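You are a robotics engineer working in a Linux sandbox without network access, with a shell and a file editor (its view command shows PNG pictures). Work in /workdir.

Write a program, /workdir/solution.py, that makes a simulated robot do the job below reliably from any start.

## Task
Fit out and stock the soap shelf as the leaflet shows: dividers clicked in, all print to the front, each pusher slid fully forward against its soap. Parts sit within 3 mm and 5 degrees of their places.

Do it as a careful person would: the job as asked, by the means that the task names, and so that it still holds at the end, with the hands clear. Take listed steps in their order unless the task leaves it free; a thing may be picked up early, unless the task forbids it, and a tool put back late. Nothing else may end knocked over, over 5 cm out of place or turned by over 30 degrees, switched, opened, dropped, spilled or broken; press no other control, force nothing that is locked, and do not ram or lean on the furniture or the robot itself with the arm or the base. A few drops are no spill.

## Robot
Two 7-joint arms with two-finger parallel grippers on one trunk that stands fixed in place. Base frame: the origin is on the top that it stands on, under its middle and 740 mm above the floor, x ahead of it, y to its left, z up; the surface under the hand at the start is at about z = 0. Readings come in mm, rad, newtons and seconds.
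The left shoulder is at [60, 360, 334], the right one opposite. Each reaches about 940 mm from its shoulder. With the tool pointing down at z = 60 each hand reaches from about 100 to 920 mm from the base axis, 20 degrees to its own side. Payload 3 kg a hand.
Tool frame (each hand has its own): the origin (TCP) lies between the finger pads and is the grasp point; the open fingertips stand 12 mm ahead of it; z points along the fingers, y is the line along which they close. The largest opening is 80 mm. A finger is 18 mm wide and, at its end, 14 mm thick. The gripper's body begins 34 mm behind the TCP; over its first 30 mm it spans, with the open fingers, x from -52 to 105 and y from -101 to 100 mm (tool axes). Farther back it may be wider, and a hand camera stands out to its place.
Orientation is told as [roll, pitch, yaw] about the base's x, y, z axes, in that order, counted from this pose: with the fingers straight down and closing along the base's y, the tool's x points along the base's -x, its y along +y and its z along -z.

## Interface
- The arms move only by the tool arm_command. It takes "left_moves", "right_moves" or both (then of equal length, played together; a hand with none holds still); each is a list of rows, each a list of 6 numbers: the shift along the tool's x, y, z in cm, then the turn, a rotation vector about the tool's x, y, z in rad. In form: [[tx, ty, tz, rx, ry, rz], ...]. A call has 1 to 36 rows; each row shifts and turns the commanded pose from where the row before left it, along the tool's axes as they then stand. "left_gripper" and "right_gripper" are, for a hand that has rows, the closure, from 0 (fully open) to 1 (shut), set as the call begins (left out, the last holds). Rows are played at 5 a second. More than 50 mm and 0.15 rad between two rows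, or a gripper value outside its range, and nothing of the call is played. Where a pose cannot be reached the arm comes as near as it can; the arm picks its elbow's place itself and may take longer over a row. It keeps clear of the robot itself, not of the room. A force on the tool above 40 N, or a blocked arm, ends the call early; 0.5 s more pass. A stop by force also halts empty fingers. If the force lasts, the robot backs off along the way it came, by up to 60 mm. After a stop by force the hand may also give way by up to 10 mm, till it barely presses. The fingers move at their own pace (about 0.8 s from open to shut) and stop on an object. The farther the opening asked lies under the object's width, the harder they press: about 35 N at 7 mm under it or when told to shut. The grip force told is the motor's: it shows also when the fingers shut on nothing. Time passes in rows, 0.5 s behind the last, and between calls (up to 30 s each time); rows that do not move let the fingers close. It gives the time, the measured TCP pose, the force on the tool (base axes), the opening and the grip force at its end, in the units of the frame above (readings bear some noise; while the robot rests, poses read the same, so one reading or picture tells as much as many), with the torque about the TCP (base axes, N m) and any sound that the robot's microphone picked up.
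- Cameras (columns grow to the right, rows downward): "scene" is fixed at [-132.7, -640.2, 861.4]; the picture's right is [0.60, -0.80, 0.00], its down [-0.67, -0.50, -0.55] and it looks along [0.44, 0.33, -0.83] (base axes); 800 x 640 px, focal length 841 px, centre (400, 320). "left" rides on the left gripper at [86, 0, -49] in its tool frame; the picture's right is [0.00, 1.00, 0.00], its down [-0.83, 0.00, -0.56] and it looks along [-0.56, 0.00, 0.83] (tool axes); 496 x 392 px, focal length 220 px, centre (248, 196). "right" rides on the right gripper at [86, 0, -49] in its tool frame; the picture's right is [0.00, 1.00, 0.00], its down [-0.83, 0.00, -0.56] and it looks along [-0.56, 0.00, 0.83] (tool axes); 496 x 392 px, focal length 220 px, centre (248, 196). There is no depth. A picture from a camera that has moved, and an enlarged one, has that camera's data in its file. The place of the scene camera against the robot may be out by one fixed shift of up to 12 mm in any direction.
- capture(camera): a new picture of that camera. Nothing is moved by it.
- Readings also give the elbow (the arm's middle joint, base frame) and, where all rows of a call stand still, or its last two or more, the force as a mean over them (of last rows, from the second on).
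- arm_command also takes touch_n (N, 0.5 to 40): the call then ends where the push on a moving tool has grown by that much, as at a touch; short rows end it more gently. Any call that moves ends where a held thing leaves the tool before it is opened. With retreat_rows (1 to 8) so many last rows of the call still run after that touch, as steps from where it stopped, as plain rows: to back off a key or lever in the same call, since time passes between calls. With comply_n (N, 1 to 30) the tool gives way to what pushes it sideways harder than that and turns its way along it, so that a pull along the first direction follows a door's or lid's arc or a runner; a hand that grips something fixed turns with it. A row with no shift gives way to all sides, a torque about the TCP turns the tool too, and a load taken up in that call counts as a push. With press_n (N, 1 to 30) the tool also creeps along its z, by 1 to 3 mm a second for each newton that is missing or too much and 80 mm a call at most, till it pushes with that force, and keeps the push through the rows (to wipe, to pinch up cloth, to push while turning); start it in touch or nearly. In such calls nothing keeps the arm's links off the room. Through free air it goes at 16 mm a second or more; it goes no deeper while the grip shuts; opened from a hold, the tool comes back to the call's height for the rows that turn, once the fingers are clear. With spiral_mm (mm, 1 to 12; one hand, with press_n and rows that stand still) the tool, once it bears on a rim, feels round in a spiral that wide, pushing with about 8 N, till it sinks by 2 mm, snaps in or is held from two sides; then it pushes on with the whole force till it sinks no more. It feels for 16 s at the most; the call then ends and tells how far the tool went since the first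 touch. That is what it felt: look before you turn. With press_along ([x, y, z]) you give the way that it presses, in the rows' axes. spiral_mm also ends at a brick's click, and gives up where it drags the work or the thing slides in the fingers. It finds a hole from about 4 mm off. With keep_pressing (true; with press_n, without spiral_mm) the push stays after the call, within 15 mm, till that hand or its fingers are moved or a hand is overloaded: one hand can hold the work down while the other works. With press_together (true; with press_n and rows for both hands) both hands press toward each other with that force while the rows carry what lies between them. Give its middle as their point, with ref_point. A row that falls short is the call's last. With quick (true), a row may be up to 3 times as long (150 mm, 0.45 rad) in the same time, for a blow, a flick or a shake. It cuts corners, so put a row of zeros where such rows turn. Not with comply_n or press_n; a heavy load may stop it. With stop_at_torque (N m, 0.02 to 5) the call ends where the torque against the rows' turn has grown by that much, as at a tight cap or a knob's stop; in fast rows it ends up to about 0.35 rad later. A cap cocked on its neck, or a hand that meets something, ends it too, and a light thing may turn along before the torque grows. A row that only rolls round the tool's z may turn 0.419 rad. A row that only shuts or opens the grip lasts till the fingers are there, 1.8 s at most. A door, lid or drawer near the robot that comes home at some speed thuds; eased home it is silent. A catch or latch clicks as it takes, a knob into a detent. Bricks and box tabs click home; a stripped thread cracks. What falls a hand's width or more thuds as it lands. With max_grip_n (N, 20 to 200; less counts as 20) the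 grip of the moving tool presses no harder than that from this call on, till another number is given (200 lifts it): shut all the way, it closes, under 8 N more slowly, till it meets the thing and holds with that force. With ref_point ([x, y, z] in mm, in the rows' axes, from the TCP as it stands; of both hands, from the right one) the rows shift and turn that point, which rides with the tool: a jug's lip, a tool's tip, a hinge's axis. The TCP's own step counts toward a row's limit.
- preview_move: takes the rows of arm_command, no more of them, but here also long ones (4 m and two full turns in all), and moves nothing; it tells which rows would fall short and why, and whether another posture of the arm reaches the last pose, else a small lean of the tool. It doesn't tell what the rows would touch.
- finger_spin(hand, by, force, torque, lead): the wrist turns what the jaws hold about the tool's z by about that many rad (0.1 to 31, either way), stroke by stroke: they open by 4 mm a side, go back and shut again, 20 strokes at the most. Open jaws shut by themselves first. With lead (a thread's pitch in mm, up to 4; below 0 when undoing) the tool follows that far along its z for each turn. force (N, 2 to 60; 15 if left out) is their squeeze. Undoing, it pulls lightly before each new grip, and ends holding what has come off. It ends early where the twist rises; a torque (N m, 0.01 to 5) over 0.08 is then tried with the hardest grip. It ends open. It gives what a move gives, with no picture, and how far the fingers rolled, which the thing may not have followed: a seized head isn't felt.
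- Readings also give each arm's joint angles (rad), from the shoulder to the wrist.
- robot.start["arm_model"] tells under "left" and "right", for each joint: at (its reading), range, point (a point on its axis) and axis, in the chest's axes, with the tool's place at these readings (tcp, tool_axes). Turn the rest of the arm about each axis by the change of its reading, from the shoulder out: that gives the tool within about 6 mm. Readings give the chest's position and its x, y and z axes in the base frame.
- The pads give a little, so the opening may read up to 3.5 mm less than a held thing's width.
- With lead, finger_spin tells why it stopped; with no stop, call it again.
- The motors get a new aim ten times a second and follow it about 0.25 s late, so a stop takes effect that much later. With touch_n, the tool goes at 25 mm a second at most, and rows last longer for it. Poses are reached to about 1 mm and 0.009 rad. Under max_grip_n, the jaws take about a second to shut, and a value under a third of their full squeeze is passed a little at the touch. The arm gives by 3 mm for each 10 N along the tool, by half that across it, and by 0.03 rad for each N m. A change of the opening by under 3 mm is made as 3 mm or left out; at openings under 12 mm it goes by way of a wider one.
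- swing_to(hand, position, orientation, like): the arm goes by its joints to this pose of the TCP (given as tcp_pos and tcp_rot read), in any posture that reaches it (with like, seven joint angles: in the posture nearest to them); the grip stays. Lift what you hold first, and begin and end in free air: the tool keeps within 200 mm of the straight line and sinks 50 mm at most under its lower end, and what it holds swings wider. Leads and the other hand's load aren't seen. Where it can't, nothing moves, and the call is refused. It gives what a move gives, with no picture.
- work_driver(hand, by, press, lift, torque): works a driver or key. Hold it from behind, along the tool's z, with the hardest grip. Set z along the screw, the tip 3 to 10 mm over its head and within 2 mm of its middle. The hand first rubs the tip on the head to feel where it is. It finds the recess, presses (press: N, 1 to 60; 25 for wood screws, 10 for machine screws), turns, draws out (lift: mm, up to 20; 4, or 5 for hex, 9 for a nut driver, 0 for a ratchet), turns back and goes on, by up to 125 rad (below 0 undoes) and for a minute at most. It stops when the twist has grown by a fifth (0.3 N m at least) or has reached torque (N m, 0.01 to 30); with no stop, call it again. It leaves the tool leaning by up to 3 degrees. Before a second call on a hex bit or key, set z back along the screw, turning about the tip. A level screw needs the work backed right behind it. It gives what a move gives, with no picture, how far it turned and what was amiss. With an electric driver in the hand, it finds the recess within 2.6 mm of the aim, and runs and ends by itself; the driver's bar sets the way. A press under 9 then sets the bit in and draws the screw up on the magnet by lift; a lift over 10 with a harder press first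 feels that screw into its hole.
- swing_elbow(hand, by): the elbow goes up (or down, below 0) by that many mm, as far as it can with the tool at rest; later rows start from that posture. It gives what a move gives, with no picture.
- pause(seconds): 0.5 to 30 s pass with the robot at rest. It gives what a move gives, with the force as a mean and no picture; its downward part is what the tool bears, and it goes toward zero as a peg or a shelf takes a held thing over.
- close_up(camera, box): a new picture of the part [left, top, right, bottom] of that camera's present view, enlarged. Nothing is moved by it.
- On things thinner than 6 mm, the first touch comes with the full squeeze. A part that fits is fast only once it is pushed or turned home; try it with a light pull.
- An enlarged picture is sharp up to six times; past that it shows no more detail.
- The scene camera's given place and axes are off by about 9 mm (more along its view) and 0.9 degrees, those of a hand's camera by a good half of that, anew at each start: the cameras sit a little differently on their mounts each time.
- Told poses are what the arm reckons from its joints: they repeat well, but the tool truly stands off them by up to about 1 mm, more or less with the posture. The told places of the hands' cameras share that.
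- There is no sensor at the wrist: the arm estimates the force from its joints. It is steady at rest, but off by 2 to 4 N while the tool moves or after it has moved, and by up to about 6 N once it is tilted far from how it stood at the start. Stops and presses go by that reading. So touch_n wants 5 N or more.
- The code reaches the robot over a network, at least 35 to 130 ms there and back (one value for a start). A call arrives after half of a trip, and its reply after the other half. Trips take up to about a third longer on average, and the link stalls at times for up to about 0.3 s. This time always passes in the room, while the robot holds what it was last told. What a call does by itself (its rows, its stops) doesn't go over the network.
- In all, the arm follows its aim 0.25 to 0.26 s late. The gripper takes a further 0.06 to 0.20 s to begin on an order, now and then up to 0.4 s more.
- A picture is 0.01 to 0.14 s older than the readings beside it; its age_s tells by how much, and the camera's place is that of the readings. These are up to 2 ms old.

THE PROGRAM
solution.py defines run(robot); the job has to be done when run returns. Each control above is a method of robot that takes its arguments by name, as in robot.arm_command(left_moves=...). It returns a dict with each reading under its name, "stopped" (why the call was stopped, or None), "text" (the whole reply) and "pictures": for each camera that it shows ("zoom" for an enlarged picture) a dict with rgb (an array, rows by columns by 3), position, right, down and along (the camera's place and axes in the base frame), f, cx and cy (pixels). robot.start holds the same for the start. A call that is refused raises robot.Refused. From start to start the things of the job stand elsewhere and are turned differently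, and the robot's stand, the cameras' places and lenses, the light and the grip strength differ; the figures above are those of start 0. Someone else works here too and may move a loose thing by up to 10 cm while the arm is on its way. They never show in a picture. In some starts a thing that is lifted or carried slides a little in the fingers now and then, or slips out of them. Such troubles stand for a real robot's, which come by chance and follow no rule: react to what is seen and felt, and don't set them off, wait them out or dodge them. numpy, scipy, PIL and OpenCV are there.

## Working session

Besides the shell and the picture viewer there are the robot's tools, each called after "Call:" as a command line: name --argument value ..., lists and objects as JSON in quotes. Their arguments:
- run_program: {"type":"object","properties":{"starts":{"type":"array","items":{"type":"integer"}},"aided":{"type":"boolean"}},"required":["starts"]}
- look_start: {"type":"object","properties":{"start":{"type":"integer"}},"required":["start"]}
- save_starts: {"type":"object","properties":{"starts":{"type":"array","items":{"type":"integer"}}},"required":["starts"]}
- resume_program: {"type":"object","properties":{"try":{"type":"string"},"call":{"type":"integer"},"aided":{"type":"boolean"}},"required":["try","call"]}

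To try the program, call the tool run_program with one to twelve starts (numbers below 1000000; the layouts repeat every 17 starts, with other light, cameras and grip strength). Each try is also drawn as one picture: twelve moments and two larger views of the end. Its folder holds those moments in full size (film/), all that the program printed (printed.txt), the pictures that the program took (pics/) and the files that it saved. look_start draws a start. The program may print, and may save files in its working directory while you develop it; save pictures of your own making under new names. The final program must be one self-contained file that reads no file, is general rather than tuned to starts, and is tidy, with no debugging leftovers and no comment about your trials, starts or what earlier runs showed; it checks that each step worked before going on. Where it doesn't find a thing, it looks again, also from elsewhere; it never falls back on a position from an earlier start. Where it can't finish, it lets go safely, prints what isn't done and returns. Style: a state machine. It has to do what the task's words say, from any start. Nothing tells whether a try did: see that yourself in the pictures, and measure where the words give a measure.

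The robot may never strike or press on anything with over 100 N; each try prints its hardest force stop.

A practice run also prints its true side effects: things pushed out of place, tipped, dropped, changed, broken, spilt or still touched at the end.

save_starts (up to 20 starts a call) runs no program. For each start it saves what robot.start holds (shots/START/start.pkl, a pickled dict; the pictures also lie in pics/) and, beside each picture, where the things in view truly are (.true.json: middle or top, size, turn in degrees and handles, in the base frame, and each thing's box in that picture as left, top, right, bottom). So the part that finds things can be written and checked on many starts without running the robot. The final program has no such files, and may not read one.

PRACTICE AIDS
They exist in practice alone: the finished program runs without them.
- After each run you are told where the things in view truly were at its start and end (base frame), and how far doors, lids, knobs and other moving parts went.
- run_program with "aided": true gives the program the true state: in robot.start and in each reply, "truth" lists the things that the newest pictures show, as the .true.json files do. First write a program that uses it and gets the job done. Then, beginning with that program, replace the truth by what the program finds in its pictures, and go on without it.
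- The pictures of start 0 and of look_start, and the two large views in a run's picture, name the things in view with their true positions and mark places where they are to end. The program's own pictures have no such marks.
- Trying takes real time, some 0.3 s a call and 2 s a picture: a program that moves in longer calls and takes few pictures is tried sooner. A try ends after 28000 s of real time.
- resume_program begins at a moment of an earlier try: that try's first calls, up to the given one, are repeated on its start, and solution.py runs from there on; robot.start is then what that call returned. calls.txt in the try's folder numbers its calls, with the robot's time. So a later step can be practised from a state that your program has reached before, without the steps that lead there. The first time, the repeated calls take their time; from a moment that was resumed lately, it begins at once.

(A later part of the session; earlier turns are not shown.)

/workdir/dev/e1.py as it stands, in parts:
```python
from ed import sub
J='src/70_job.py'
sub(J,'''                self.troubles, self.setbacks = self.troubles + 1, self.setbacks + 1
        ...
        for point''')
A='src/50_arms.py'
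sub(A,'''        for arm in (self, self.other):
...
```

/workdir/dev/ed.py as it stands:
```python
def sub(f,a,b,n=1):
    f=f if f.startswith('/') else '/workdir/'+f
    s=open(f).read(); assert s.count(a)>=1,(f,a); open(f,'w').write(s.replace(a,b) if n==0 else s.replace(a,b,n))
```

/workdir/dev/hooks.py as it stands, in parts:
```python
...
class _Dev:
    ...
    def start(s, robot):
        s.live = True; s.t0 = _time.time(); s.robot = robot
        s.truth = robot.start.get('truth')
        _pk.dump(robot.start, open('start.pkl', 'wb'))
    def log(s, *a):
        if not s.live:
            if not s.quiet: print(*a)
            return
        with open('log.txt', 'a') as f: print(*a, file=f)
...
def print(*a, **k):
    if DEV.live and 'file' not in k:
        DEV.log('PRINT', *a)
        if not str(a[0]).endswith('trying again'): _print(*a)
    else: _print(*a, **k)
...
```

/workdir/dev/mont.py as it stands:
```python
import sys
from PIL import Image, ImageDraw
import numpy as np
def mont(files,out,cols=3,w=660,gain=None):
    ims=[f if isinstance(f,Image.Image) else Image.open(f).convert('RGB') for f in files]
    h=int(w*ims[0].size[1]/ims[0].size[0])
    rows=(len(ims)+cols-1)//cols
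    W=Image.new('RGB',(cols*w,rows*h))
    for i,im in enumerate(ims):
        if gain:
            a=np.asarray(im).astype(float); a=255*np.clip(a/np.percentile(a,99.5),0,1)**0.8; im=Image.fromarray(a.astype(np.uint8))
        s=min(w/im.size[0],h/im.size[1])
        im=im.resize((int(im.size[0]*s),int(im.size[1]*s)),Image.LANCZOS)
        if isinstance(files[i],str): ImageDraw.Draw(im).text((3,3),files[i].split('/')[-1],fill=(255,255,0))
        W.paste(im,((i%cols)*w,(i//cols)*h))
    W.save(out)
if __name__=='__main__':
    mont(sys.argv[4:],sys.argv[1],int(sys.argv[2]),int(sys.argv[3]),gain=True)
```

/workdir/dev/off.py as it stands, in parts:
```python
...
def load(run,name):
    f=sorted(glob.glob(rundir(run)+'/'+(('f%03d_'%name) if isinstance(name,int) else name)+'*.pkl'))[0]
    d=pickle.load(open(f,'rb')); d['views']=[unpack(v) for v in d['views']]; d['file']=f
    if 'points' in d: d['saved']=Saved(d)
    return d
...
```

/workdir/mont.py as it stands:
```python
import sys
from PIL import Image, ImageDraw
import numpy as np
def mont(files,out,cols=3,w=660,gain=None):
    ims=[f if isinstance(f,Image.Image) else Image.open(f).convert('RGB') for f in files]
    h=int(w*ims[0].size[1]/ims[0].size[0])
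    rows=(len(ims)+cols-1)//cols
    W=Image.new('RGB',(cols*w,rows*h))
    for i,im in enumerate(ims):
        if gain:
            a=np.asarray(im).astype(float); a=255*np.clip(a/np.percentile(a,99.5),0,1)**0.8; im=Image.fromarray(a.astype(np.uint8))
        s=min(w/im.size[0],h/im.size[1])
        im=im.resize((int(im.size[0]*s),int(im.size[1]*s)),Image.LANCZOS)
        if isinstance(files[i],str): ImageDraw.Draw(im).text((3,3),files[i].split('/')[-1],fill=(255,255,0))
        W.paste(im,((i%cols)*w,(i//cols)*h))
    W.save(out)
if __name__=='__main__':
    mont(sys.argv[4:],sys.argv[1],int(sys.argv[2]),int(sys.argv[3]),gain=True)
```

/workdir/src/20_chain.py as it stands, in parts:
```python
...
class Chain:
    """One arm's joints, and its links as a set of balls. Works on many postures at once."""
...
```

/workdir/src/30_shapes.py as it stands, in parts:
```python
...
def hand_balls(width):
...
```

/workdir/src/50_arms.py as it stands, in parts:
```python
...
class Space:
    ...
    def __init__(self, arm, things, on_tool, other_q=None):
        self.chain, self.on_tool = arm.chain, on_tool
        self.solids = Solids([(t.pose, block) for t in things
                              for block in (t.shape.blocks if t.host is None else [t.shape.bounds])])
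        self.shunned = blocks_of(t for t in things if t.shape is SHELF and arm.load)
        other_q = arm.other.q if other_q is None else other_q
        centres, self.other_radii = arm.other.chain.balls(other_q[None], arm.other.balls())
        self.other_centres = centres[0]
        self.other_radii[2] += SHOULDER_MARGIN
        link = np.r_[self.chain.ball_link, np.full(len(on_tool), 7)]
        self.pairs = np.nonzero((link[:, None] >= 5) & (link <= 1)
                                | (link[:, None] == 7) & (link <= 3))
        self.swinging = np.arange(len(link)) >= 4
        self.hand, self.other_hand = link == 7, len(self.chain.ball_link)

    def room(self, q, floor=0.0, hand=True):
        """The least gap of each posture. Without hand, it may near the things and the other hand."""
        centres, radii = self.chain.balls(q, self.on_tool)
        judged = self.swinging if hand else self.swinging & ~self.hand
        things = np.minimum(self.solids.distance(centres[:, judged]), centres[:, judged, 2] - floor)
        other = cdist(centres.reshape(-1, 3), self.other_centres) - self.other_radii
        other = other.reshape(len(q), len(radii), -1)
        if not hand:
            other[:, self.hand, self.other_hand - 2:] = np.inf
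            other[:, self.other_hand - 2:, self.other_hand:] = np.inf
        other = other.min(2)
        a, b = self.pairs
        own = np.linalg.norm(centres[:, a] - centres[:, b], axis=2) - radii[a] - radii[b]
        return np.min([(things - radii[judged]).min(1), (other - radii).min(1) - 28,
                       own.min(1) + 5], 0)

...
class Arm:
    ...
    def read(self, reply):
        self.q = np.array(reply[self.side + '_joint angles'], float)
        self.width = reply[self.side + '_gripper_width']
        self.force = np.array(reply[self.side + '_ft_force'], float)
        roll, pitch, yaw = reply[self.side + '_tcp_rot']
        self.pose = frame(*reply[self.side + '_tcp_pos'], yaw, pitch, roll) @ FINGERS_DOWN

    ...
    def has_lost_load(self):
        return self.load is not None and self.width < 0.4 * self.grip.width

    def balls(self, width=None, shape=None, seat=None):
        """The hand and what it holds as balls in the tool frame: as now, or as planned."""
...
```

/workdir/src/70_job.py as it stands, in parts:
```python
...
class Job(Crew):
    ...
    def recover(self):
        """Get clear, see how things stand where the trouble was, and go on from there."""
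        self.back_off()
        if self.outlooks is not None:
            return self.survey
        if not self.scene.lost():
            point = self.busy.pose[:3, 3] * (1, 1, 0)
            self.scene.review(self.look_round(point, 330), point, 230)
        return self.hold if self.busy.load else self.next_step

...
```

```bash
cd /workdir && n=$(grep -an "finds no way" runs/043_start100/log.txt | head -1 | cut -d: -f1); sed -n "$((n-14)),$((n+8))p" runs/043_start100/log.txt | cut -c1-250; for f in runs/04[0-3]*; do c=$(grep -a "^== " $f/log.txt | awk '{print $2}' | tr '\n' ' ' | grep -o "carry hold\|approach choose\|hand_over hold" | sort | uniq -c | tr '\n' ' '); echo $(basename $f) $c; done | grep "carry\|approach"
```

```text
   touched ocean ticket (0, 0) [ 0.43 -0.04  2.3 ] 11.0
    glide r [230.7 -65.9  44.4] err [0.  0.1 5.2] [ 0. -0. -0.] F [-0. -1.  2.] w 51.4 {'touch_n': 10} stopped in row 3 (right hand): TOUCH
   seated [0.43 0.06 2.2 ] stopped in row 3 (right hand): the force
== release  call 662 t=926 real=469
    glide r [230.8 -66.   79.6] err [-0.6 -0.3 -0.6] [0. 0. 0.] F [-2.  0. -1.] w 59.4  
    glide r [230.8 -66.1 152.6] err [ -0.6  -0.2 -38.9] [0. 0. 0.] F [-1. -0. -2.] w 59.4  right hand out of reach, approached as far as the arm can: row 2 (row 2: the arm would meet the robot's body; short by 15.0 mm and 0.0 rad)
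   fit 116 review ocean ticket sup 0.78 n 166 d [ 0.67 -0.39  0.63] [  15.2 -231.1  -11.9]
   paint 0.96
== next_step  call 666 t=931 real=471
== choose  call 666 t=931 real=471
  plan lemon ticket [ 329. -335.] lemon ticket cost 4.4 [('left', 'Z/y o5 l0 a0', 0, 121), ('left', 'Z/y o5 l0 a0', 6, 113)]
== approach  call 666 t=931 real=481
refused it found no way there; n r [ 2.37 -0.95 -1.55  2.83 -1.52  1.06 -1.05] [ 2.4  -1.02 -1.33  2.95 -1.5   1.01 -1.14] other [-0.84 -0.65 -0.02  2.47 -0.01  1.3   0.01] room 64 gap 203 [17, 2]
refused it found no way there; n r [ 2.37 -0.95 -1.55  2.83 -1.52  1.06 -1.05] [ 2.4  -1.02 -1.33  2.95 -1.5   1.01 -1.14] other [-0.84 -0.65 -0.02  2.47 -0.01  1.3   0.01] room 64 gap 203 [17, 2]
TROUBLE the right arm finds no way to its rest
PRINT the right arm finds no way to its rest; trying again
== recover  call 668 t=931 real=482
    glide r [230.2 -66.3 113.7] err [ 0.1  0.1 -0.3] [0. 0. 0.] F [-1. -0. -2.] w 59.4 {'touch_n': 7} 
    glide r [230.3 -66.3 138.8] err [  0.1   0.2 -23.6] [ 0. -2.  0.] F [-1.  0. -1.] w 59.4  right hand out of reach, approached as far as the arm can: row 1 (row 1: the arm would meet the robot's body; short by 5.0 mm and 0.0 rad)
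    glide r [230.4 -66.1 115.2] err [ 0.  -0.1 -0.1] [-0.  2. -0.] F [-1.  0. -1.] w 59.4  
    glide r [232.9 -61.9 115.1] err [-0.6 -0.3 -0.4] [0. 0. 0.] F [-1. -1. -1.] w 59.4 {'touch_n': 7} 
    glide r [232.3 -62.3 138.9] err [0.1 0.4 0.6] [0. 0. 0.] F [-0.  1. -2.] w 59.4  
    glide r [232.4 -61.9 139.5] err [0. 0. 0.] [0. 0. 0.] F [-1.  1. -2.] w 59.4  
040_start34 1 approach choose 2 carry hold 4 hand_over hold
040_start36 2 carry hold 4 hand_over hold
040_start42 2 approach choose 1 carry hold 2 hand_over hold
040_start44 1 approach choose 4 hand_over hold
040_start45 1 carry hold
040_start47 1 carry hold 3 hand_over hold
041_start53 1 approach choose 2 carry hold 4 hand_over hold
041_start54 3 carry hold 6 hand_over hold
042_start70 1 approach choose 4 carry hold 10 hand_over hold
042_start74 3 approach choose 8 hand_over hold
043_start102 1 carry hold 4 hand_over hold
043_start103 1 carry hold 2 hand_over hold
043_start104 4 carry hold 8 hand_over hold
043_start105 1 carry hold 2 hand_over hold
043_start106 8 carry hold 20 hand_over hold
```

```bash
cd /workdir && grep -aE "LEAN sign|== straighten" runs/043_start107/log.txt | cut -c1-100 | tr '\n' '|'; echo; grep -aE "LEAN front" runs/043_start107/log.txt | cut -c1-100 | tr '\n' '|'| sed 's/ LEAN front stop//g'; echo;  grep -aE "LEAN front" runs/043_start103/log.txt | cut -c1-100 | tr '\n' '|'| sed 's/ LEAN front stop//g'; echo; n=$(grep -an "pusher is not fully" runs/043_start107/log.txt | head -1 | cut -d: -f1); sed -n "$((n-14)),$((n+2))p" runs/043_start107/log.txt | cut -c1-200
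```

```text
   LEAN sign 10.1 mm true 3|== straighten  call 854 t=1240 real=652|   LEAN sign 12.2 mm true 3|== straighten  call 902 t=1315 real=687|   LEAN sign 14.2 mm true 4|== straighten  call 935 t=1362 real=705|   LEAN sign 14.2 mm true 4|== straighten  call 957 t=1387 real=716|   LEAN sign 14.2 mm true 4|== straighten  call 980 t=1414 real=732|   LEAN sign 14.2 mm true 4|== straighten  call 1013 t=1457 real=749|   LEAN sign 6.1 mm true 1|== straighten  call 1035 t=1485 real=766|   LEAN sign 7.1 mm true 1|== straighten  call 1058 t=1514 real=779|   LEAN sign 14.2 mm true 4|== straighten  call 1080 t=1541 real=796|   LEAN sign -12.7 mm true 4|== straighten  call 1101 t=1566 real=812|   LEAN sign 5.1 mm true 0|== straighten  call 1122 t=1592 real=825|   LEAN sign 7.1 mm true 1|== straighten  call 1143 t=1618 real=839|   LEAN sign 6.6 mm true 1|== straighten  call 1165 t=1643 real=852|   LEAN sign -11.2 mm true 4|== straighten  call 1187 t=1671 real=867|   LEAN sign 3.6 mm true 0|== straighten  call 1209 t=1699 real=882|
   1.0 mm true 0|   1.2 mm true 0|   -2.1 mm true 4|   0.8 mm true 0|   -0.0 mm true 0|   -2.4 mm true 4|   0.9 mm true 0|   0.3 mm true 0|   1.9 mm true 2|   0.9 mm true 0|   -0.1 mm true 0|   2.7 mm true 2|   1.0 mm true 0|   0.1 mm true 0|   1.9 mm true 2|   1.2 mm true 0|   0.6 mm true 0|   2.0 mm true 2|   1.2 mm true 0|   0.8 mm true 0|   2.8 mm true 2|   1.1 mm true 0|   0.8 mm true 0|   -0.2 mm true 2|   1.1 mm true 0|   0.3 mm true 0|   -0.3 mm true 2|   1.0 mm true 0|   0.7 mm true 0|   1.9 mm true 2|   1.6 mm true 0|   1.4 mm true 0|   1.4 mm true 0|   1.2 mm true 0|   0.4 mm true 0|   -1.6 mm true 0|   1.1 mm true 0|   0.8 mm true 0|   3.4 mm true 5|   1.1 mm true 0|   0.8 mm true 0|   3.3 mm true 5|   1.1 mm true 0|   1.3 mm true 0|   3.8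 mm true 5|
   1.0 mm true 0|   -1.3 mm true 3|   -2.0 mm true 3|   1.5 mm true 0|   -0.8 mm true 3|   3.3 mm true 4|   1.1 mm true 0|   -1.2 mm true 3|   3.0 mm true 4|
    glide r [373.4 150.4 146.4] err [ 0.  -0.4 -0.1] [0. 0. 0.] F [-1. -0. -1.] w 0.0  
   fit 106 shelf sup 0.92 n 248 d [ 0.14 -0.4  -0.19] [-0.2  0.  -0.1]
   pusher left 0.0582813178547994
== next_step  call 616 t=881 real=433
== push  call 616 t=881 real=433
   fit 107 shelf sup 0.95 n 171 d [ 0.22  0.27 -0.12] [ 0.4  0.4 -2.4]
    glide r [432.8  83.7  96.8] err [-1.   0.1  0.2] [5. 2. 4.] F [-1. -1. -1.] w 0.0  
    glide r [432.8  83.7  76.8] err [-0.  -0.   0.2] [ 4.  2. -5.] F [ 1.  0. -1.] w 0.0 {'touch_n': 7} 
    glide r [366.5  84.   76.9] err [3.1 0.3 0.5] [-2. -4.  4.] F [ 1.  0. -2.] w 0.0 {'touch_n': 6} stopped in row 18 (right hand): TOUCH
   pushed [-0.08  0.33 -0.55] [ 1.   0.3 -1.5]
    glide r [373.6  84.3  77.4] err [-0.3  0.  -0.3] [-2.  0. -0.] F [-1.  2. -2.] w 0.0  
    glide r [373.3  84.3 147.1] err [-0.4 -0.1  0.2] [ 2. -0.  0.] F [-1.  1. -2.] w 0.0  
   fit 108 shelf sup 0.89 n 243 d [-1.97 -1.02  1.59] [-0.3 -0.4  2.5]
   pusher left 2.169490035214121
TROUBLE the ocean pusher is not fully forward
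PRINT the ocean pusher is not fully forward; trying again
== recover  call 629 t=901 real=439
```

```bash
cd /workdir && cat > dev/t61.py <<'EOF'
import glob,re,os
for f in sorted(glob.glob('/workdir/runs/04[0-9]*/log.txt')):
    L=open(f,errors='replace').read().split('\n'); idx=[i for i,l in enumerate(L) if l.startswith('== ')]
    plan=''
    for a,b in zip(idx,idx[1:]):
        seg=L[a:b]
        for l in seg:
            if l.startswith('  plan'): plan=l[7:]
            if l.startswith('  onward'): plan=plan.split(' [(')[0]+' '+l[9:]
        s,n=L[a].split()[1],L[b].split()[1]
        if (s,n)==('carry','hold') or (s=='approach' and n=='choose' and not any('fit' in l for l in seg)):
            print(os.path.basename(os.path.dirname(f)),s,L[a].split()[3],'ref',sum(l.startswith('refused') for l in seg),'prev',sum('preview' in l for l in seg),re.sub(r'\[ *-?\d+\. +-?\d+\.\] ','',plan).split(' cost')[0][:30], plan.split('), (')[-1][-36:])
EOF
python3 dev/t61.py; cat runs/04*/log.txt runs/039*/log.txt | grep -a "LEAN front" | awk '{k=($4<0.5?"fwd":"rear") " true " $7; c[k]++} END{for(k in c) print k, c[k]}' | sort; python3 - <<'EOF'
import pickle
T=pickle.load(open('/workdir/runs/043_start107/end_truth.pkl','rb'))
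print([t for t in T if 'stop' in t['name']])
EOF
```

```text
040_start34 approach 470 ref 0 prev 0 rose soap second rose soap 'right', 'Z/x o17 l-12 a0', 0, 109)]
040_start34 carry 603 ref 0 prev 0 ocean ticket ocean ticket 'right', 'Z/y o9 l10 a0', 0, 113)]
040_start34 carry 647 ref 0 prev 0 ocean ticket ocean ticket 'right', 'Z/Y o13 l-10 a0', 0, 113)]
040_start36 carry 741 ref 15 prev 0 rose ticket rose ticket 'right', 'Z/y o9 l10 a0', 0, 113)]
040_start36 carry 818 ref 24 prev 0 rose ticket rose ticket ('right', 'Z/y o13 l10 a0', 2, 113)]
040_start42 approach 583 ref 0 prev 2 ocean ticket ocean ticket 'right', 'Z/y o9 l10 a0', 0, 113)]
040_start42 approach 596 ref 0 prev 1 ocean ticket ocean ticket 'right', 'Z/y o9 l17 a0', 0, 113)]
040_start42 carry 620 ref 14 prev 0 ocean ticket ocean ticket 'right', 'Z/y o13 l5 a0', 7, 113)]
040_start44 approach 619 ref 10 prev 0 ocean ticket ocean ticket 'left', 'Z/y o5 l0 a0', 6, 113)]
040_start45 carry 657 ref 12 prev 0 ocean ticket ocean ticket 'right', 'Z/y o9 l5 a6', 3, 113)]
040_start47 carry 695 ref 13 prev 0 rose ticket rose ticket 'left', 'Z/y o9 l10 a0', 0, 113)]
041_start53 approach 84 ref 10 prev 0 divider divider 'left', 'Z/y o15 l12 a0', 0, 113)]
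041_start53 carry 649 ref 15 prev 0 rose ticket rose ticket 'right', 'Z/y o9 l10 a0', 0, 113)]
041_start53 carry 764 ref 0 prev 0 ocean ticket ocean ticket 'right', 'Z/y o9 l10 a0', 0, 113)]
041_start54 carry 578 ref 17 prev 0 rose ticket rose ticket 'right', 'Z/y o9 l10 a0', 0, 113)]
041_start54 carry 706 ref 4 prev 0 ocean ticket ocean ticket 'right', 'Z/y o9 l10 a0', 0, 61)]
041_start54 carry 763 ref 3 prev 0 ocean ticket ocean ticket [('right', 'Z/y o13 l17 a0', 0, 31)]
042_start70 approach 86 ref 10 prev 0 divider divider 'left', 'Z/y o15 l12 a0', 0, 113)]
042_start70 carry 819 ref 6 prev 0 rose ticket rose ticket 'right', 'Z/y o9 l10 a0', 0, 113)]
042_start70 carry 919 ref 0 prev 0 ocean ticket ocean ticket 'right', 'Z/y o9 l10 a0', 0, 113)]
042_start70 carry 968 ref 0 prev 0 ocean ticket ocean ticket ('right', 'Z/Y o9 l-10 a0', 0, 113)]
042_start70 carry 1015 ref 0 prev 0 ocean ticket ocean ticket [('right', 'Z/y o4 l17 a0', 0, 113)]
042_start74 approach 87 ref 13 prev 0 divider divider 'left', 'Z/y o15 l12 a0', 0, 113)]
042_start74 approach 153 ref 11 prev 0 divider divider 'left', 'Z/Y o15 l-12 a0', 0, 113)]
042_start74 approach 626 ref 0 prev 0 ocean soap first ocean soap 'left', 'Z/x o24 l12 a-14', 0, 109)]
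043_start102 carry 869 ref 0 prev 0 ocean ticket ocean ticket 'right', 'Z/y o9 l10 a0', 0, 113)]
043_start103 carry 681 ref 15 prev 0 ocean ticket ocean ticket 'right', 'Z/y o9 l5 a0', 3, 113)]
043_start104 carry 743 ref 16 prev 0 rose ticket rose ticket 'right', 'Z/y o9 l10 a0', 0, 113)]
043_start104 carry 822 ref 4 prev 0 ocean ticket ocean ticket 'right', 'Z/y o9 l10 a0', 0, 61)]
043_start104 carry 890 ref 0 prev 0 ocean ticket ocean ticket ('right', 'Z/Y o9 l-10 a0', 0, 113)]
043_start104 carry 936 ref 17 prev 0 ocean ticket ocean ticket [('right', 'Z/y o13 l17 a0', 0, 31)]
043_start105 carry 639 ref 7 prev 0 rose ticket rose ticket 'right', 'Z/y o9 l10 a0', 0, 113)]
043_start106 carry 778 ref 0 prev 0 lemon ticket lemon ticket 'right', 'Z/y o5 l0 a6', 6, 31)]
043_start106 carry 826 ref 0 prev 0 lemon ticket lemon ticket 2 [('right', 'Z/y o5 l5 a6', 7, 31)]
043_start106 carry 871 ref 0 prev 0 lemon ticket lemon ticket [('right', 'Z/Y o5 l-5 a-6', 7, 31)]
043_start106 carry 914 ref 0 prev 0 lemon ticket lemon ticket [('right', 'Z/Y o5 l-10 a0', 6, 61)]
043_start106 carry 959 ref 2 prev 0 lemon ticket lemon ticket  [('right', 'Z/y o5 l10 a0', 6, 31)]
043_start106 carry 1132 ref 0 prev 0 lemon ticket lemon ticket 1 [('right', 'Z/y o5 l0 a6', 6, 31)]
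043_start106 carry 1183 ref 0 prev 0 lemon ticket lemon ticket 1 [('right', 'Z/y o5 l5 a6', 7, 31)]
043_start106 carry 1228 ref 0 prev 0 lemon ticket lemon ticket [('right', 'Z/Y o5 l-5 a-6', 7, 31)]
fwd true 0 46
fwd true 2 2
fwd true 3 8
fwd true 4 15
fwd true 5 3
rear true 0 209
rear true 1 1
rear true 180 5
rear true 2 10
rear true 21 10
rear true 3 7
rear true 4 2
rear true 5 3
[{'name': 'front stop', 'centre': [273.0, 150.0, 35.0], 'size': [44.0, 3.0, 46.0], 'yaw': -90.0, 'tilt': 0, 'foot_top_z': [12.0, 58.0]}, {'name': 'front stop', 'centre': [273.0, 217.0, 35.0], 'size': [44.0, 3.0, 46.0], 'yaw': -90.0, 'tilt': 0, 'foot_top_z': [12.0, 58.0]}, {'name': 'front stop', 'centre': [273.0, 85.0, 35.0], 'size': [44.0, 3.0, 46.0], 'yaw': -90.0, 'tilt': 5, 'foot_top_z': [12.0, 58.0]}]
```

```bash
cd /workdir && n=$(grep -an "== carry  call 743" runs/043_start104/log.txt | cut -d: -f1); sed -n "$((n)),$((n+32))p" runs/043_start104/log.txt | sed 's/refused it found no way there; n/REF/; s/other \[[^]]*\]//' | cut -c1-170; grep -a "no way there" runs/043_start104/calls.txt | head -2 | cut -c1-600; sed -n 700,703p runs/043_start104/calls.txt | cut -c1-400; python3 - <<'EOF'
import pickle
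s=pickle.load(open('/workdir/runs/043_start104/start.pkl','rb'))
print(s['arm_model']['right']['range'],s['arm_model']['left']['range'])
EOF
```

```text
== carry  call 743 t=1079 real=539
REF r [-1.23 -0.36  0.15  2.49 -2.66 -0.49 -1.46] [-1.04  0.14  0.89  2.48 -2.33  0.01 -1.21]  room 41 gap 484 [6, 6]
REF r [-1.27 -0.32  0.46  2.5  -2.47 -0.22 -1.42] [-1.3   0.17  1.26  2.48 -1.59 -0.05 -1.43]  room 25 gap 485 [6, 6]
    swing r [ 408. -657.  337.] [-1.31 -0.39  0.44  2.48 -2.39 -0.18 -1.5 ] dq 0.08  
REF r [-1.32 -0.39  0.46  2.47 -2.46 -0.19 -1.42] [-0.94  0.23  1.27  2.32 -2.04 -0.3  -0.83]  room 103 gap 379 [17, 2]
REF r [-0.59  1.33  2.09  2.76 -1.73  1.25 -0.98] [-0.94  1.08  1.8   2.88 -1.39  1.22 -1.14]  room 46 gap 244 [30, 2]
REF r [-0.61  1.11  2.13  2.68 -1.64  1.27 -1.03] [-0.74  0.96  2.07  2.9  -1.36  1.31 -1.1 ]  room 76 gap 196 [17, 2]
REF r [-0.61  1.11  2.13  2.68 -1.64  1.27 -1.03] [-0.71  1.41  1.83  2.88 -1.48  1.29 -1.04]  room 85 gap 171 [17, 2]
    swing r [348.  69. 330.] [ 0.94  0.02  0.42  2.39 -1.56  1.45 -1.02] dq 0.05  
    swing r [391.  10. 503.] [ 1.66 -0.48 -0.42  2.36 -1.46  1.33 -1.09] dq 0.08  
    swing r [418.  37. 331.] [ 2.38 -0.98 -1.25  2.32 -1.36  1.22 -1.17] dq 0.08  
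REF r [ 2.34 -0.91 -1.26  2.33 -1.31  1.14 -1.18] [ 2.2  -1.08 -1.34  2.88 -1.39  1.22 -1.14]  room 46 gap 244 [30, 2]
    swing r [ 75.  53. 208.] [ 2.74 -1.09 -1.41  2.72 -1.36  0.91 -1.07] dq 0.07  
REF r [ 2.73 -1.02 -1.4   2.73 -1.32  0.85 -1.09] [ 2.2  -1.08 -1.34  2.88 -1.39  1.22 -1.14]  room 46 gap 244 [30, 2]
REF r [ 2.73 -1.02 -1.4   2.73 -1.32  0.85 -1.09] [ 2.5  -1.36 -1.32  2.95 -1.39  0.96 -1.04]  room 31 gap 180 [17, 2]
    swing r [243.  22. 226.] [ 2.29 -1.09 -1.38  2.73 -1.41  0.84 -1.16] dq 0.07  
REF r [ 2.27 -1.02 -1.36  2.73 -1.37  0.77 -1.18] [ 2.2  -1.08 -1.34  2.88 -1.39  1.22 -1.14]  room 46 gap 244 [30, 2]
    swing r [181.  52. 287.] [ 2.34 -1.06 -1.2   2.74 -1.34  0.77 -1.15] dq 0.07  
    swing r [150. -32. 237.] [ 2.4  -1.2  -1.07  2.9  -1.36  1.31 -1.1 ] dq 0.09  
REF r [ 2.35 -1.11 -1.04  2.9  -1.31  1.22 -1.12] [ 2.2  -1.08 -1.34  2.88 -1.39  1.22 -1.14]  room 46 gap 244 [30, 2]
    swing r [413.  -9. 243.] [ 2.23 -0.93 -1.4   2.49 -1.43  0.97 -0.69] dq 0.06  
REF r [ 2.22 -0.87 -1.4   2.5  -1.4   0.91 -0.7 ] [ 2.2  -1.08 -1.34  2.88 -1.39  1.22 -1.14]  room 46 gap 244 [30, 2]
REF r [ 2.22 -0.87 -1.4   2.5  -1.4   0.91 -0.7 ] [ 2.39 -1.11 -1.29  2.89 -1.49  1.16 -1.01]  room 104 gap 184 [17, 2]
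    swing r [401.  23. 295.] [ 2.26 -1.08 -1.3   2.49 -1.55  1.03 -0.7 ] dq 0.08  
    swing r [238. -12. 187.] [ 2.35 -1.51 -1.45  2.76 -1.56  1.35 -1.14] dq 0.09  
REF r [ 2.34 -1.42 -1.45  2.76 -1.52  1.26 -1.15] [ 2.28 -1.47 -1.41  2.88 -1.55  1.59 -1.11]  room 46 gap 244 [30, 2]
    swing r [158.  50. 316.] [ 2.45 -1.56 -1.24  2.85 -1.79  1.1  -1.18] dq 0.11  
REF r [ 2.41 -1.45 -1.22  2.85 -1.76  0.98 -1.16] [ 2.29 -1.6  -1.2   2.91 -1.56  1.57 -1.05]  room 62 gap 214 [17, 2]
    swing r [162.  47. 415.] [ 2.46 -1.46 -0.92  2.77 -1.61  1.13 -1.06] dq 0.10  
    swing r [347. -60. 297.] [ 2.22 -1.64 -1.13  2.71 -1.58  1.64 -1.11] dq 0.11  
REF r [ 2.17 -1.53 -1.13  2.71 -1.53  1.53 -1.11] [ 2.28 -1.47 -1.41  2.88 -1.55  1.59 -1.11]  room 46 gap 244 [30, 2]
== hold  call 784 t=1125 real=568
   TRUE rose ticket d [ 2.9  0.1 -4.9] tilt 21 believed 19.4 OFF
700 996.9 s capture
701 998.3 s arm_command
702 1000.1 s arm_command
703 1004.3 s arm_command
[[-2.86234, 2.86234], [-1.72788, 1.72788], [-2.86234, 2.86234], [0.10472, 3.03687], [-2.86234, 2.86234], [-0.57596, 3.12414], [-3.64774, 2.07694]] [[-2.86234, 2.86234], [-1.72788, 1.72788], [-2.86234, 2.86234], [0.10472, 3.03687], [-2.86234, 2.86234], [-0.57596, 3.12414], [-3.64774, 2.07694]]
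```

```bash
cd /workdir/dev && cat > t62.py <<'EOF'
from off import *
import re
start=pickle.load(open('/workdir/runs/043_start104/start.pkl','rb'))
ch={s[0]:Chain(start,s) for s in ('left','right')}
acc={'l':[],'r':[]}; ref={'l':[],'r':[]}
num=lambda s:np.array(s.split(),float)
for f in sorted(glob.glob('/workdir/runs/0[34][0-9]*/log.txt')):
    for l in open(f,errors='replace'):
        if l.startswith('refused it found no way'):
            m=re.match(r'refused.*; n (\w) \[([^]]*)\] \[([^]]*)\]',l)
            if m: acc[m[1]].append(num(m[2])); ref[m[1]].append(num(m[3]))
        elif l.startswith('    swing') and 'stopped' not in l:
            m=re.match(r' *swing (\w) \[[^]]*\] \[([^]]*)\] dq ([\d.]+)',l)
            if m and float(m[3])<0.15: acc[m[1]].append(num(m[2]))
F={}
for name,D in (('acc',acc),('ref',ref)):
    out=[];Q=[]
    for s in 'lr':
        q=np.unique(np.array(D[s]).round(2),axis=0); c,r=ch[s].balls(q,hand_balls(50))
        out.append(np.linalg.norm(c[:,:,None]-c[:,None],axis=3)-r[:,None]-r); Q.append(np.c_[q,np.full(len(q),s=='l')])
    F[name]=np.concatenate(out),np.concatenate(Q); print(name,[len(q) for q in Q])
A,R=F['acc'][0],F['ref'][0]; link=np.r_[ch['r'].ball_link,np.full(14,7)]
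left=np.ones(len(R),bool)
for it in range(6):
    res=[]
    for i in range(A.shape[1]):
        for j in range(i):
            t=np.percentile(A[:,i,j],0.3); res.append(((R[left,i,j]<t).sum(),i,j,t))
    res.sort(reverse=True); print([(int(n),i,j,round(t)) for n,i,j,t in res[:4]])
    n,i,j,t=res[0]; left&=R[:,i,j]>=t
print(left.sum(),len(R))
pickle.dump(F,open('/tmp/F.pkl','wb'))
EOF
python3 t62.py
```

```text
acc [2182, 2806]
ref [385, 497]
[(153, 12, 3, 99), (153, 10, 3, 41), (153, 10, 2, 54), (151, 12, 2, 38)]
[(106, 11, 0, 2), (104, 12, 0, 23), (102, 10, 0, 42), (98, 12, 1, 83)]
[(45, 16, 1, 74), (44, 15, 1, 77), (42, 14, 4, 134), (41, 16, 5, 263)]
[(12, 6, 1, 225), (11, 30, 13, 0), (11, 29, 13, 123), (11, 28, 13, 150)]
[(11, 30, 13, 0), (11, 29, 13, 123), (11, 28, 13, 150), (11, 18, 13, 66)]
[(11, 15, 2, 37), (11, 14, 3, 66), (11, 14, 2, 25), (9, 24, 3, 173)]
544 882
```

```bash
cd /workdir/dev && cat > t63.py <<'EOF'
import pickle,numpy as np
np.set_printoptions(precision=2,suppress=True,linewidth=200)
F=pickle.load(open('/tmp/F.pkl','rb')); (A,QA),(R,QR)=F['acc'],F['ref']
def g(M,I,J): return M[:,I][:,:,J].min((1,2))
feats={'fore-l1':(range(9,14),[2,3,4]),'fore-l1b':(range(10,14),[2,3]),'fore-l0':(range(9,14),[0,1]),'wrist-l0':(range(14,17),[0,1]),'wrist-l1':(range(14,17),[2,3,4]),'hand-l01':(range(17,31),[0,1,2,3,4])}
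for k,(I,J) in feats.items():
    a,r=g(A,list(I),J),g(R,list(I),J); b=np.arange(-20,130,10)
    print(k,b); print('  acc',np.histogram(a,b)[0]); print('  ref',np.histogram(r,b)[0])
b=np.arange(2.5,3.06,0.05); print(b); print(np.histogram(QA[:,3],b)[0]); print(np.histogram(QR[:,3],b)[0])
left=(g(R,[10,11,12,13],[2,3])>45)&(g(R,[9,10,11,12,13],[0,1])>15)&(QR[:,3]<2.85)
print(left.sum(), QR[left][:,7].sum()); print(QR[left&(QR[:,7]==0)][::8])
EOF
python3 t63.py
```

```text
fore-l1 [-20 -10   0  10  20  30  40  50  60  70  80  90 100 110 120]
  acc [  0   0   2  32  25  43  29  45  88 256 382 434 515 383]
  ref [21 43 42 14  6  1  1 45 59 24 34 36 42 47]
fore-l1b [-20 -10   0  10  20  30  40  50  60  70  80  90 100 110 120]
  acc [  0   0   2  32  25  43  29  44  44  96  93 193 219 327]
  ref [21 43 42 14  6  1  0  8  6 18 29 38 52 23]
fore-l0 [-20 -10   0  10  20  30  40  50  60  70  80  90 100 110 120]
  acc [  0   9  60  64 121  95 122 115  90  84  84  68  71  51]
  ref [24 45  7  0  5  0  1  6  8  5  8 21 28 30]
wrist-l0 [-20 -10   0  10  20  30  40  50  60  70  80  90 100 110 120]
  acc [ 0  0  0  2 10  7 16 30 28 17 28 35 41 66]
  ref [ 0  6 18  5  6  1 10  1  0  0  0  4 22 25]
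wrist-l1 [-20 -10   0  10  20  30  40  50  60  70  80  90 100 110 120]
  acc [ 0  0  0  4 16 11 12 14 16 20 37 26 45 76]
  ref [ 0  7  9  1  0  0  1  2  2  2 11  2 18 40]
hand-l01 [-20 -10   0  10  20  30  40  50  60  70  80  90 100 110 120]
  acc [  0   0   0   4  18  47  69 104  77 129 169 152 178 172]
  ref [ 0  6 15 25 13  6  5  3 13 24 53 41 38 80]
[2.5  2.55 2.6  2.65 2.7  2.75 2.8  2.85 2.9  2.95 3.   3.05]
[262 222 289 326 374 553 342 334 186  45   1]
[ 69  54  64  39  52  24  35 101 123  72  12]
562 338.0
[[-1.59  0.45  1.33  2.7  -1.04 -0.19 -2.33  0.  ]
 [-1.23  0.55  1.63  2.44 -0.45  1.39  0.03  0.  ]
 [-0.96  0.51  1.59  2.31 -0.71  0.67 -2.02  0.  ]
 [-0.88  0.41  1.63  2.4  -0.85  0.71 -2.18  0.  ]
 [-0.79  0.11  1.59  2.4  -0.26  0.9  -2.2   0.  ]
 [-0.58  0.01  2.1   2.78  2.59 -0.09  1.46  0.  ]
 [-0.38 -0.44  1.34  2.6   0.45  1.3  -2.31  0.  ]
 [-0.11 -0.06  1.16  2.74 -1.99 -0.17  0.73  0.  ]
 [ 0.15 -0.64  0.95  2.52  0.32  0.52  0.39  0.  ]
 [ 0.25 -0.17  0.11  2.74 -1.14  0.06  1.47  0.  ]
 [ 0.34 -1.14  0.51  2.52  0.08  1.58  1.56  0.  ]
 [ 0.42 -0.82  0.61  2.77  0.29  0.54  0.3   0.  ]
 [ 0.45 -0.77  0.7   2.44 -0.15  1.31  1.55  0.  ]
 [ 0.53 -0.94  0.63  2.61 -0.3   1.43  1.54  0.  ]
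 [ 0.6  -0.86  0.51  2.58 -0.    1.43  1.34  0.  ]
 [ 0.65 -0.94  0.6   2.47 -0.67  1.47  0.77  0.  ]
 [ 0.75 -0.18  0.6   2.29 -0.31  0.37  0.57  0.  ]
 [ 0.79 -0.4   0.3   2.51 -0.43  0.54  0.92  0.  ]
 [ 0.88 -0.69  0.11  2.76 -0.39  0.56  0.78  0.  ]
 [ 1.    0.73  0.31  1.83 -0.38  0.22  0.05  0.  ]
 [ 1.06 -0.02 -0.26  2.34  1.62 -0.12  0.05  0.  ]
 [ 1.13 -0.38 -0.02  2.5  -0.64  0.6   1.07  0.  ]
 [ 1.22  0.02 -0.17  2.48  1.36  0.1  -0.42  0.  ]
 [ 1.33 -0.31 -0.23  2.8   1.6  -0.25 -1.19  0.  ]
 [ 1.55 -0.08 -0.7   2.48  1.17  0.03  0.19  0.  ]
 [ 1.7  -0.43 -1.39  2.57 -0.65  1.52 -0.45  0.  ]
 [ 1.78 -0.13 -1.39  2.45 -0.46  1.28 -2.27  0.  ]
 [ 2.05 -0.82 -0.48  2.81 -1.07  1.1   1.69  0.  ]]
```

```bash
cd /workdir/dev && cat > t64.py <<'EOF'
from off import *
start=pickle.load(open('/workdir/runs/043_start104/start.pkl','rb'))
ch=Chain(start,'right')
def gaps(q):
    c,r=ch.balls(np.array([q]),hand_balls(50)); M=np.linalg.norm(c[0][:,None]-c[0],axis=2)-r[:,None]-r
    return M[9:,:5].round()
for q in ([2.37,-0.95,-1.55,2.83,-1.52,1.06,-1.05],[2.2,-1.08,-1.34,2.88,-1.39,1.22,-1.14],[2.35,-1.11,-1.04,2.9,-1.31,1.22,-1.12]): print(gaps(q)[:8].T)
F=pickle.load(open('/tmp/F.pkl','rb')); (A,QA),(R,QR)=F['acc'],F['ref']
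for i in list(range(9,31)):
    print(i,[ (int(np.percentile(A[:,i,j],0.1)), int((R[:,i,j]<np.percentile(A[:,i,j],0.1)).sum())) for j in range(9)])
EOF
python3 t64.py
```

```text
[[124.  47.   5.  30.  98. 145. 153. 168.]
 [185. 112.  66.  67. 139. 188. 184. 185.]
 [227. 167. 146. 169. 242. 280. 288. 300.]
 [162. 114. 117. 162. 224. 273. 286. 302.]
 [ 97.  78. 115. 181. 224. 284. 301. 321.]]
[[117.  41.  -2.  21.  85. 146. 144. 149.]
 [181. 113.  73.  75. 139. 197. 184. 177.]
 [217. 155. 130. 151. 224. 269. 271. 277.]
 [153. 103. 104. 149. 210. 268. 274. 283.]
 [ 90.  70. 108. 174. 215. 286. 295. 307.]]
[[120.  50.  12.  32.  89. 157. 149. 148.]
 [192. 128.  93.  96. 156. 217. 202. 190.]
 [209. 145. 119. 138. 211. 256. 258. 264.]
 [146.  96.  95. 141. 201. 261. 266. 274.]
 [ 87.  68. 106. 171. 212. 285. 292. 303.]]
9 [(106, 42), (154, 29), (97, 2), (65, 3), (73, 20), (81, 17), (65, 0), (65, 0), (-46, 1)]
10 [(40, 89), (101, 72), (51, 152), (37, 145), (64, 104), (102, 106), (118, 0), (118, 1), (42, 0)]
11 [(-1, 91), (71, 81), (12, 140), (40, 136), (101, 105), (160, 105), (195, 0), (195, 1), (129, 0)]
12 [(20, 92), (73, 68), (35, 150), (94, 144), (167, 107), (231, 104), (270, 0), (270, 1), (198, 0)]
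13 [(66, 44), (121, 56), (49, 2), (112, 3), (196, 21), (254, 20), (282, 0), (282, 0), (187, 2)]
14 [(22, 31), (75, 28), (20, 17), (61, 17), (127, 36), (182, 41), (203, 8), (203, 8), (125, 2)]
15 [(38, 35), (62, 34), (24, 13), (83, 13), (160, 41), (219, 37), (247, 8), (248, 9), (176, 2)]
16 [(52, 29), (68, 45), (41, 12), (113, 11), (193, 37), (257, 25), (292, 6), (293, 4), (226, 2)]
17 [(48, 1), (50, 7), (47, 0), (111, 0), (191, 1), (256, 2), (277, 3), (271, 3), (209, 3)]
18 [(75, 5), (77, 8), (79, 0), (147, 0), (225, 1), (279, 2), (289, 3), (280, 3), (225, 3)]
19 [(80, 1), (93, 36), (85, 1), (151, 2), (226, 1), (288, 3), (301, 2), (282, 3), (228, 3)]
20 [(61, 0), (68, 30), (59, 0), (126, 1), (210, 1), (269, 1), (280, 2), (286, 3), (228, 2)]
21 [(33, 0), (48, 28), (31, 0), (100, 1), (186, 1), (246, 1), (259, 0), (269, 1), (204, 0)]
22 [(29, 0), (49, 0), (39, 8), (101, 8), (161, 4), (210, 4), (229, 2), (212, 3), (156, 3)]
23 [(67, 0), (74, 5), (74, 8), (135, 8), (200, 4), (256, 4), (272, 2), (258, 3), (195, 3)]
24 [(70, 0), (86, 32), (92, 7), (155, 0), (225, 3), (282, 4), (310, 3), (298, 6), (242, 7)]
25 [(83, 0), (89, 0), (62, 1), (128, 0), (210, 0), (264, 0), (283, 2), (281, 3), (243, 2)]
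26 [(70, 0), (84, 25), (55, 0), (120, 0), (208, 0), (263, 0), (281, 2), (286, 3), (240, 2)]
27 [(34, 28), (43, 36), (37, 12), (113, 12), (190, 37), (256, 12), (296, 0), (293, 0), (222, 1)]
28 [(98, 1), (103, 7), (91, 0), (160, 0), (238, 2), (283, 3), (298, 3), (275, 3), (242, 3)]
29 [(89, 1), (103, 10), (88, 0), (157, 0), (232, 1), (285, 4), (293, 3), (279, 3), (238, 3)]
30 [(38, 8), (43, 7), (58, 1), (115, 1), (192, 7), (262, 7), (296, 4), (297, 4), (222, 3)]
```

```bash
cd /workdir/dev && cat > e2.py <<'EOF'
from ed import sub
A='src/50_arms.py'
sub(A,'''        self.pairs = np.nonzero((link[:, None] >= 5) & (link <= 1)
                                | (link[:, None] == 7) & (link <= 3))
''','''        self.pairs = np.nonzero((link[:, None] >= 4) & (link <= 1))
        self.own_margins = np.interp(link[self.pairs[0]], (4, 7), (6, 25))
''')
sub(A,'''        own = np.linalg.norm(centres[:, a] - centres[:, b], axis=2) - radii[a] - radii[b]
        return np.min([(things - radii[judged]).min(1), (other - radii).min(1) - 28,
                       own.min(1) + 5], 0)''','''        own = np.linalg.norm(centres[:, a] - centres[:, b], axis=2) - radii[a] - radii[b]
        return np.min([(things - radii[judged]).min(1), (other - radii).min(1) - 28,
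                       (own - self.own_margins).min(1)], 0)''')
sub(A,'''        return self.load is not None and self.width < 0.4 * self.grip.width''',
'''        return self.load is not None and self.width < max(0.4 * self.grip.width, self.grip.width - 5)''')
J='src/70_job.py'
sub(J,'''        """Get clear, see how things stand where the trouble was, and go on from there."""
''','''        """Get clear, see how things stand where the trouble was, and go on from there."""
''')
EOF
python3 e2.py; cat t9.py
```

```text
from fake import *
DEV.quiet=True
def setup(lay):
    job=Job(Fake(lay)); sc=job.scene; T=LAY[str(lay)]['things']
    P=lambda t: frame(*t['centre'][:2],0,np.radians(t['yaw']+90))
    c=np.array([(350,-150),(350,-50),(350,-150),(350,-150),(300,-200),(350,150),(300,-200),(350,-150),(350,-50),(350,150),(350,50),(350,-50),(350,-150),(350,50),(350,50),(350,0),(350,150)][lay])
    sc.shelf.seat=frame(*c)
    L=[(562,-123,1.7),(544,-42,.7),(500,-202,5),(526,-276,0),(502,-177,-2.6),(506,39,0),(465,-329,-1.5),(515,-306,1.7),(548,-47,-1),(506,92,-3),(558,61,-1.5),(528,-116,0),(517,-227,-10),(492,-97,-3),(545,-41,-.6),(507,-89,-5),(544,58,2.3)][lay]
    sc.leaflet.seat=frame(L[0],L[1],0,np.radians(L[2]))@LEAFLET_SEAT
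    sc.stand.seat=P([t for t in T if 'sign' in t['name']][0])
    d=max([t for t in T if t['name']=='divider'],key=lambda t:t['centre'][1]); sc.rack.seat=P(d)@frame(y=-54)
    sc.holder.seat=P([t for t in T if t['name']=='ocean soap ticket'][0])@frame(100)
    for f in FLAVOURS:
        for b,t in zip([b for b in sc.boxes if b.flavour==f],[t for t in T if t['name']==f+' soap box']): b.seat=P(t)
    for p,f in zip([p for p in sc.parts if p.shape is TICKET],('ocean','rose','lemon')): p.flavour=f; p.name=f+' ticket'
    for a in job.arms: a.glide(raised(a.pose,400-a.pose[2,3]))
    for arm in sorted(job.arms, key=lambda a: -a.outward * a.pose[1, 3]): job.park(arm)
    job.unseen=[]; job.outlooks=None
    return job
def blind(job):
    """perfect senses"""
    sc=job.scene
    for a in job.arms:
        a.look=lambda *x,**k: None
    sc.sight=lambda h,*a: h.pose; sc.sight_part=lambda *a: True; sc.pose_of=lambda p,*a: p.pose
    sc.sight_load=lambda *a,**k: None; sc.pose_in_air=lambda p,g,*a: g
    def close_on(arm,grip,pose,old=job.close_on):
        arm.robot.stop_at=grip.width; r=old(arm,grip,pose); arm.robot.stop_at=0; return r
    job.close_on=close_on
def one(job,out):
    """one part, from choose to release"""
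    sc=job.scene; st=job.choose; trail=[]; t0=time.time()
    try:
        for n in range(40):
            if st==job.insert: break
            nx=st()
            if nx==job.grasp or nx==job.hand_over or nx==job.insert: trail.append('%s %s %.1f%s%s'%(job.leg.arm.side[0],job.leg.grip.label,job.leg.cost,' s%d'%job.leg.short if job.leg.short else '',' low%d'%job.leg.lift if 0<job.leg.lift<100 else ''))
            elif (st,nx) in ((job.approach,job.choose),(job.carry,job.hold),(job.hand_over,job.hold)) and not (st==job.hand_over and job.busy is job.leg.arm): trail.append('NOWAY '+st.__name__)
            st=nx
        arm=job.busy; arm.load=None; job.place.fill(job.part,sc.shelf); job.part.last_seen=[]; arm.jaws(job.leg.opening)
        if len(trail)>2 or job.leg.grip.cost+job.leg.cost>6 or 'low' in str(trail) or time.time()-t0>15: out.append('%s: %s %.0fs'%(job.part.name,trail,time.time()-t0))
        return True
    except (Trouble,Stuck) as e:
        pl=job.wanted[0]; p=next(p for p in sc.parts if pl.takes(p) and p.host is not sc.shelf); out.append('FAIL %s %s %s %.0fs'%(e,trail,None if p.seat is None else p.pose[:2,3],time.time()-t0)); pl.fill(p,sc.shelf)
        for a in job.arms: a.load=None
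        if os.environ.get('TB'): import traceback; traceback.print_exc(); pickle.dump([a.q for a in job.arms],open('/tmp/q.pkl','wb')); print([a.q for a in job.arms],[a.pose[:3,3] for a in job.arms]); sys.exit()
        for b in sc.lost(): b.seat=b.last_seen[-1]; b.last_seen=[]
        job.back_off()
        return False
def pushed(job):
    sc=job.scene
    for pl in job.wanted: pl.fill(next(p for p in sc.pushers if pl.takes(p)),sc.shelf)
    for b in sc.boxes: b.seat[0,3]=LANE_FRONT + (16 if b.seat[0, 3] < -30 else 48)
if __name__=='__main__':
  for lay in map(int,sys.argv[1:]):
    job=setup(lay); blind(job); t0=time.time(); out=[]
    while True:
        st=job.next_step()
        if st==job.inspect: break
        if st==job.push: pushed(job); continue
        one(job,out)
    print(lay,'%.0fs hops %d'%(time.time()-t0,job.arms[0].robot.hops),'\n    '.join(['']+out),flush=True)
```

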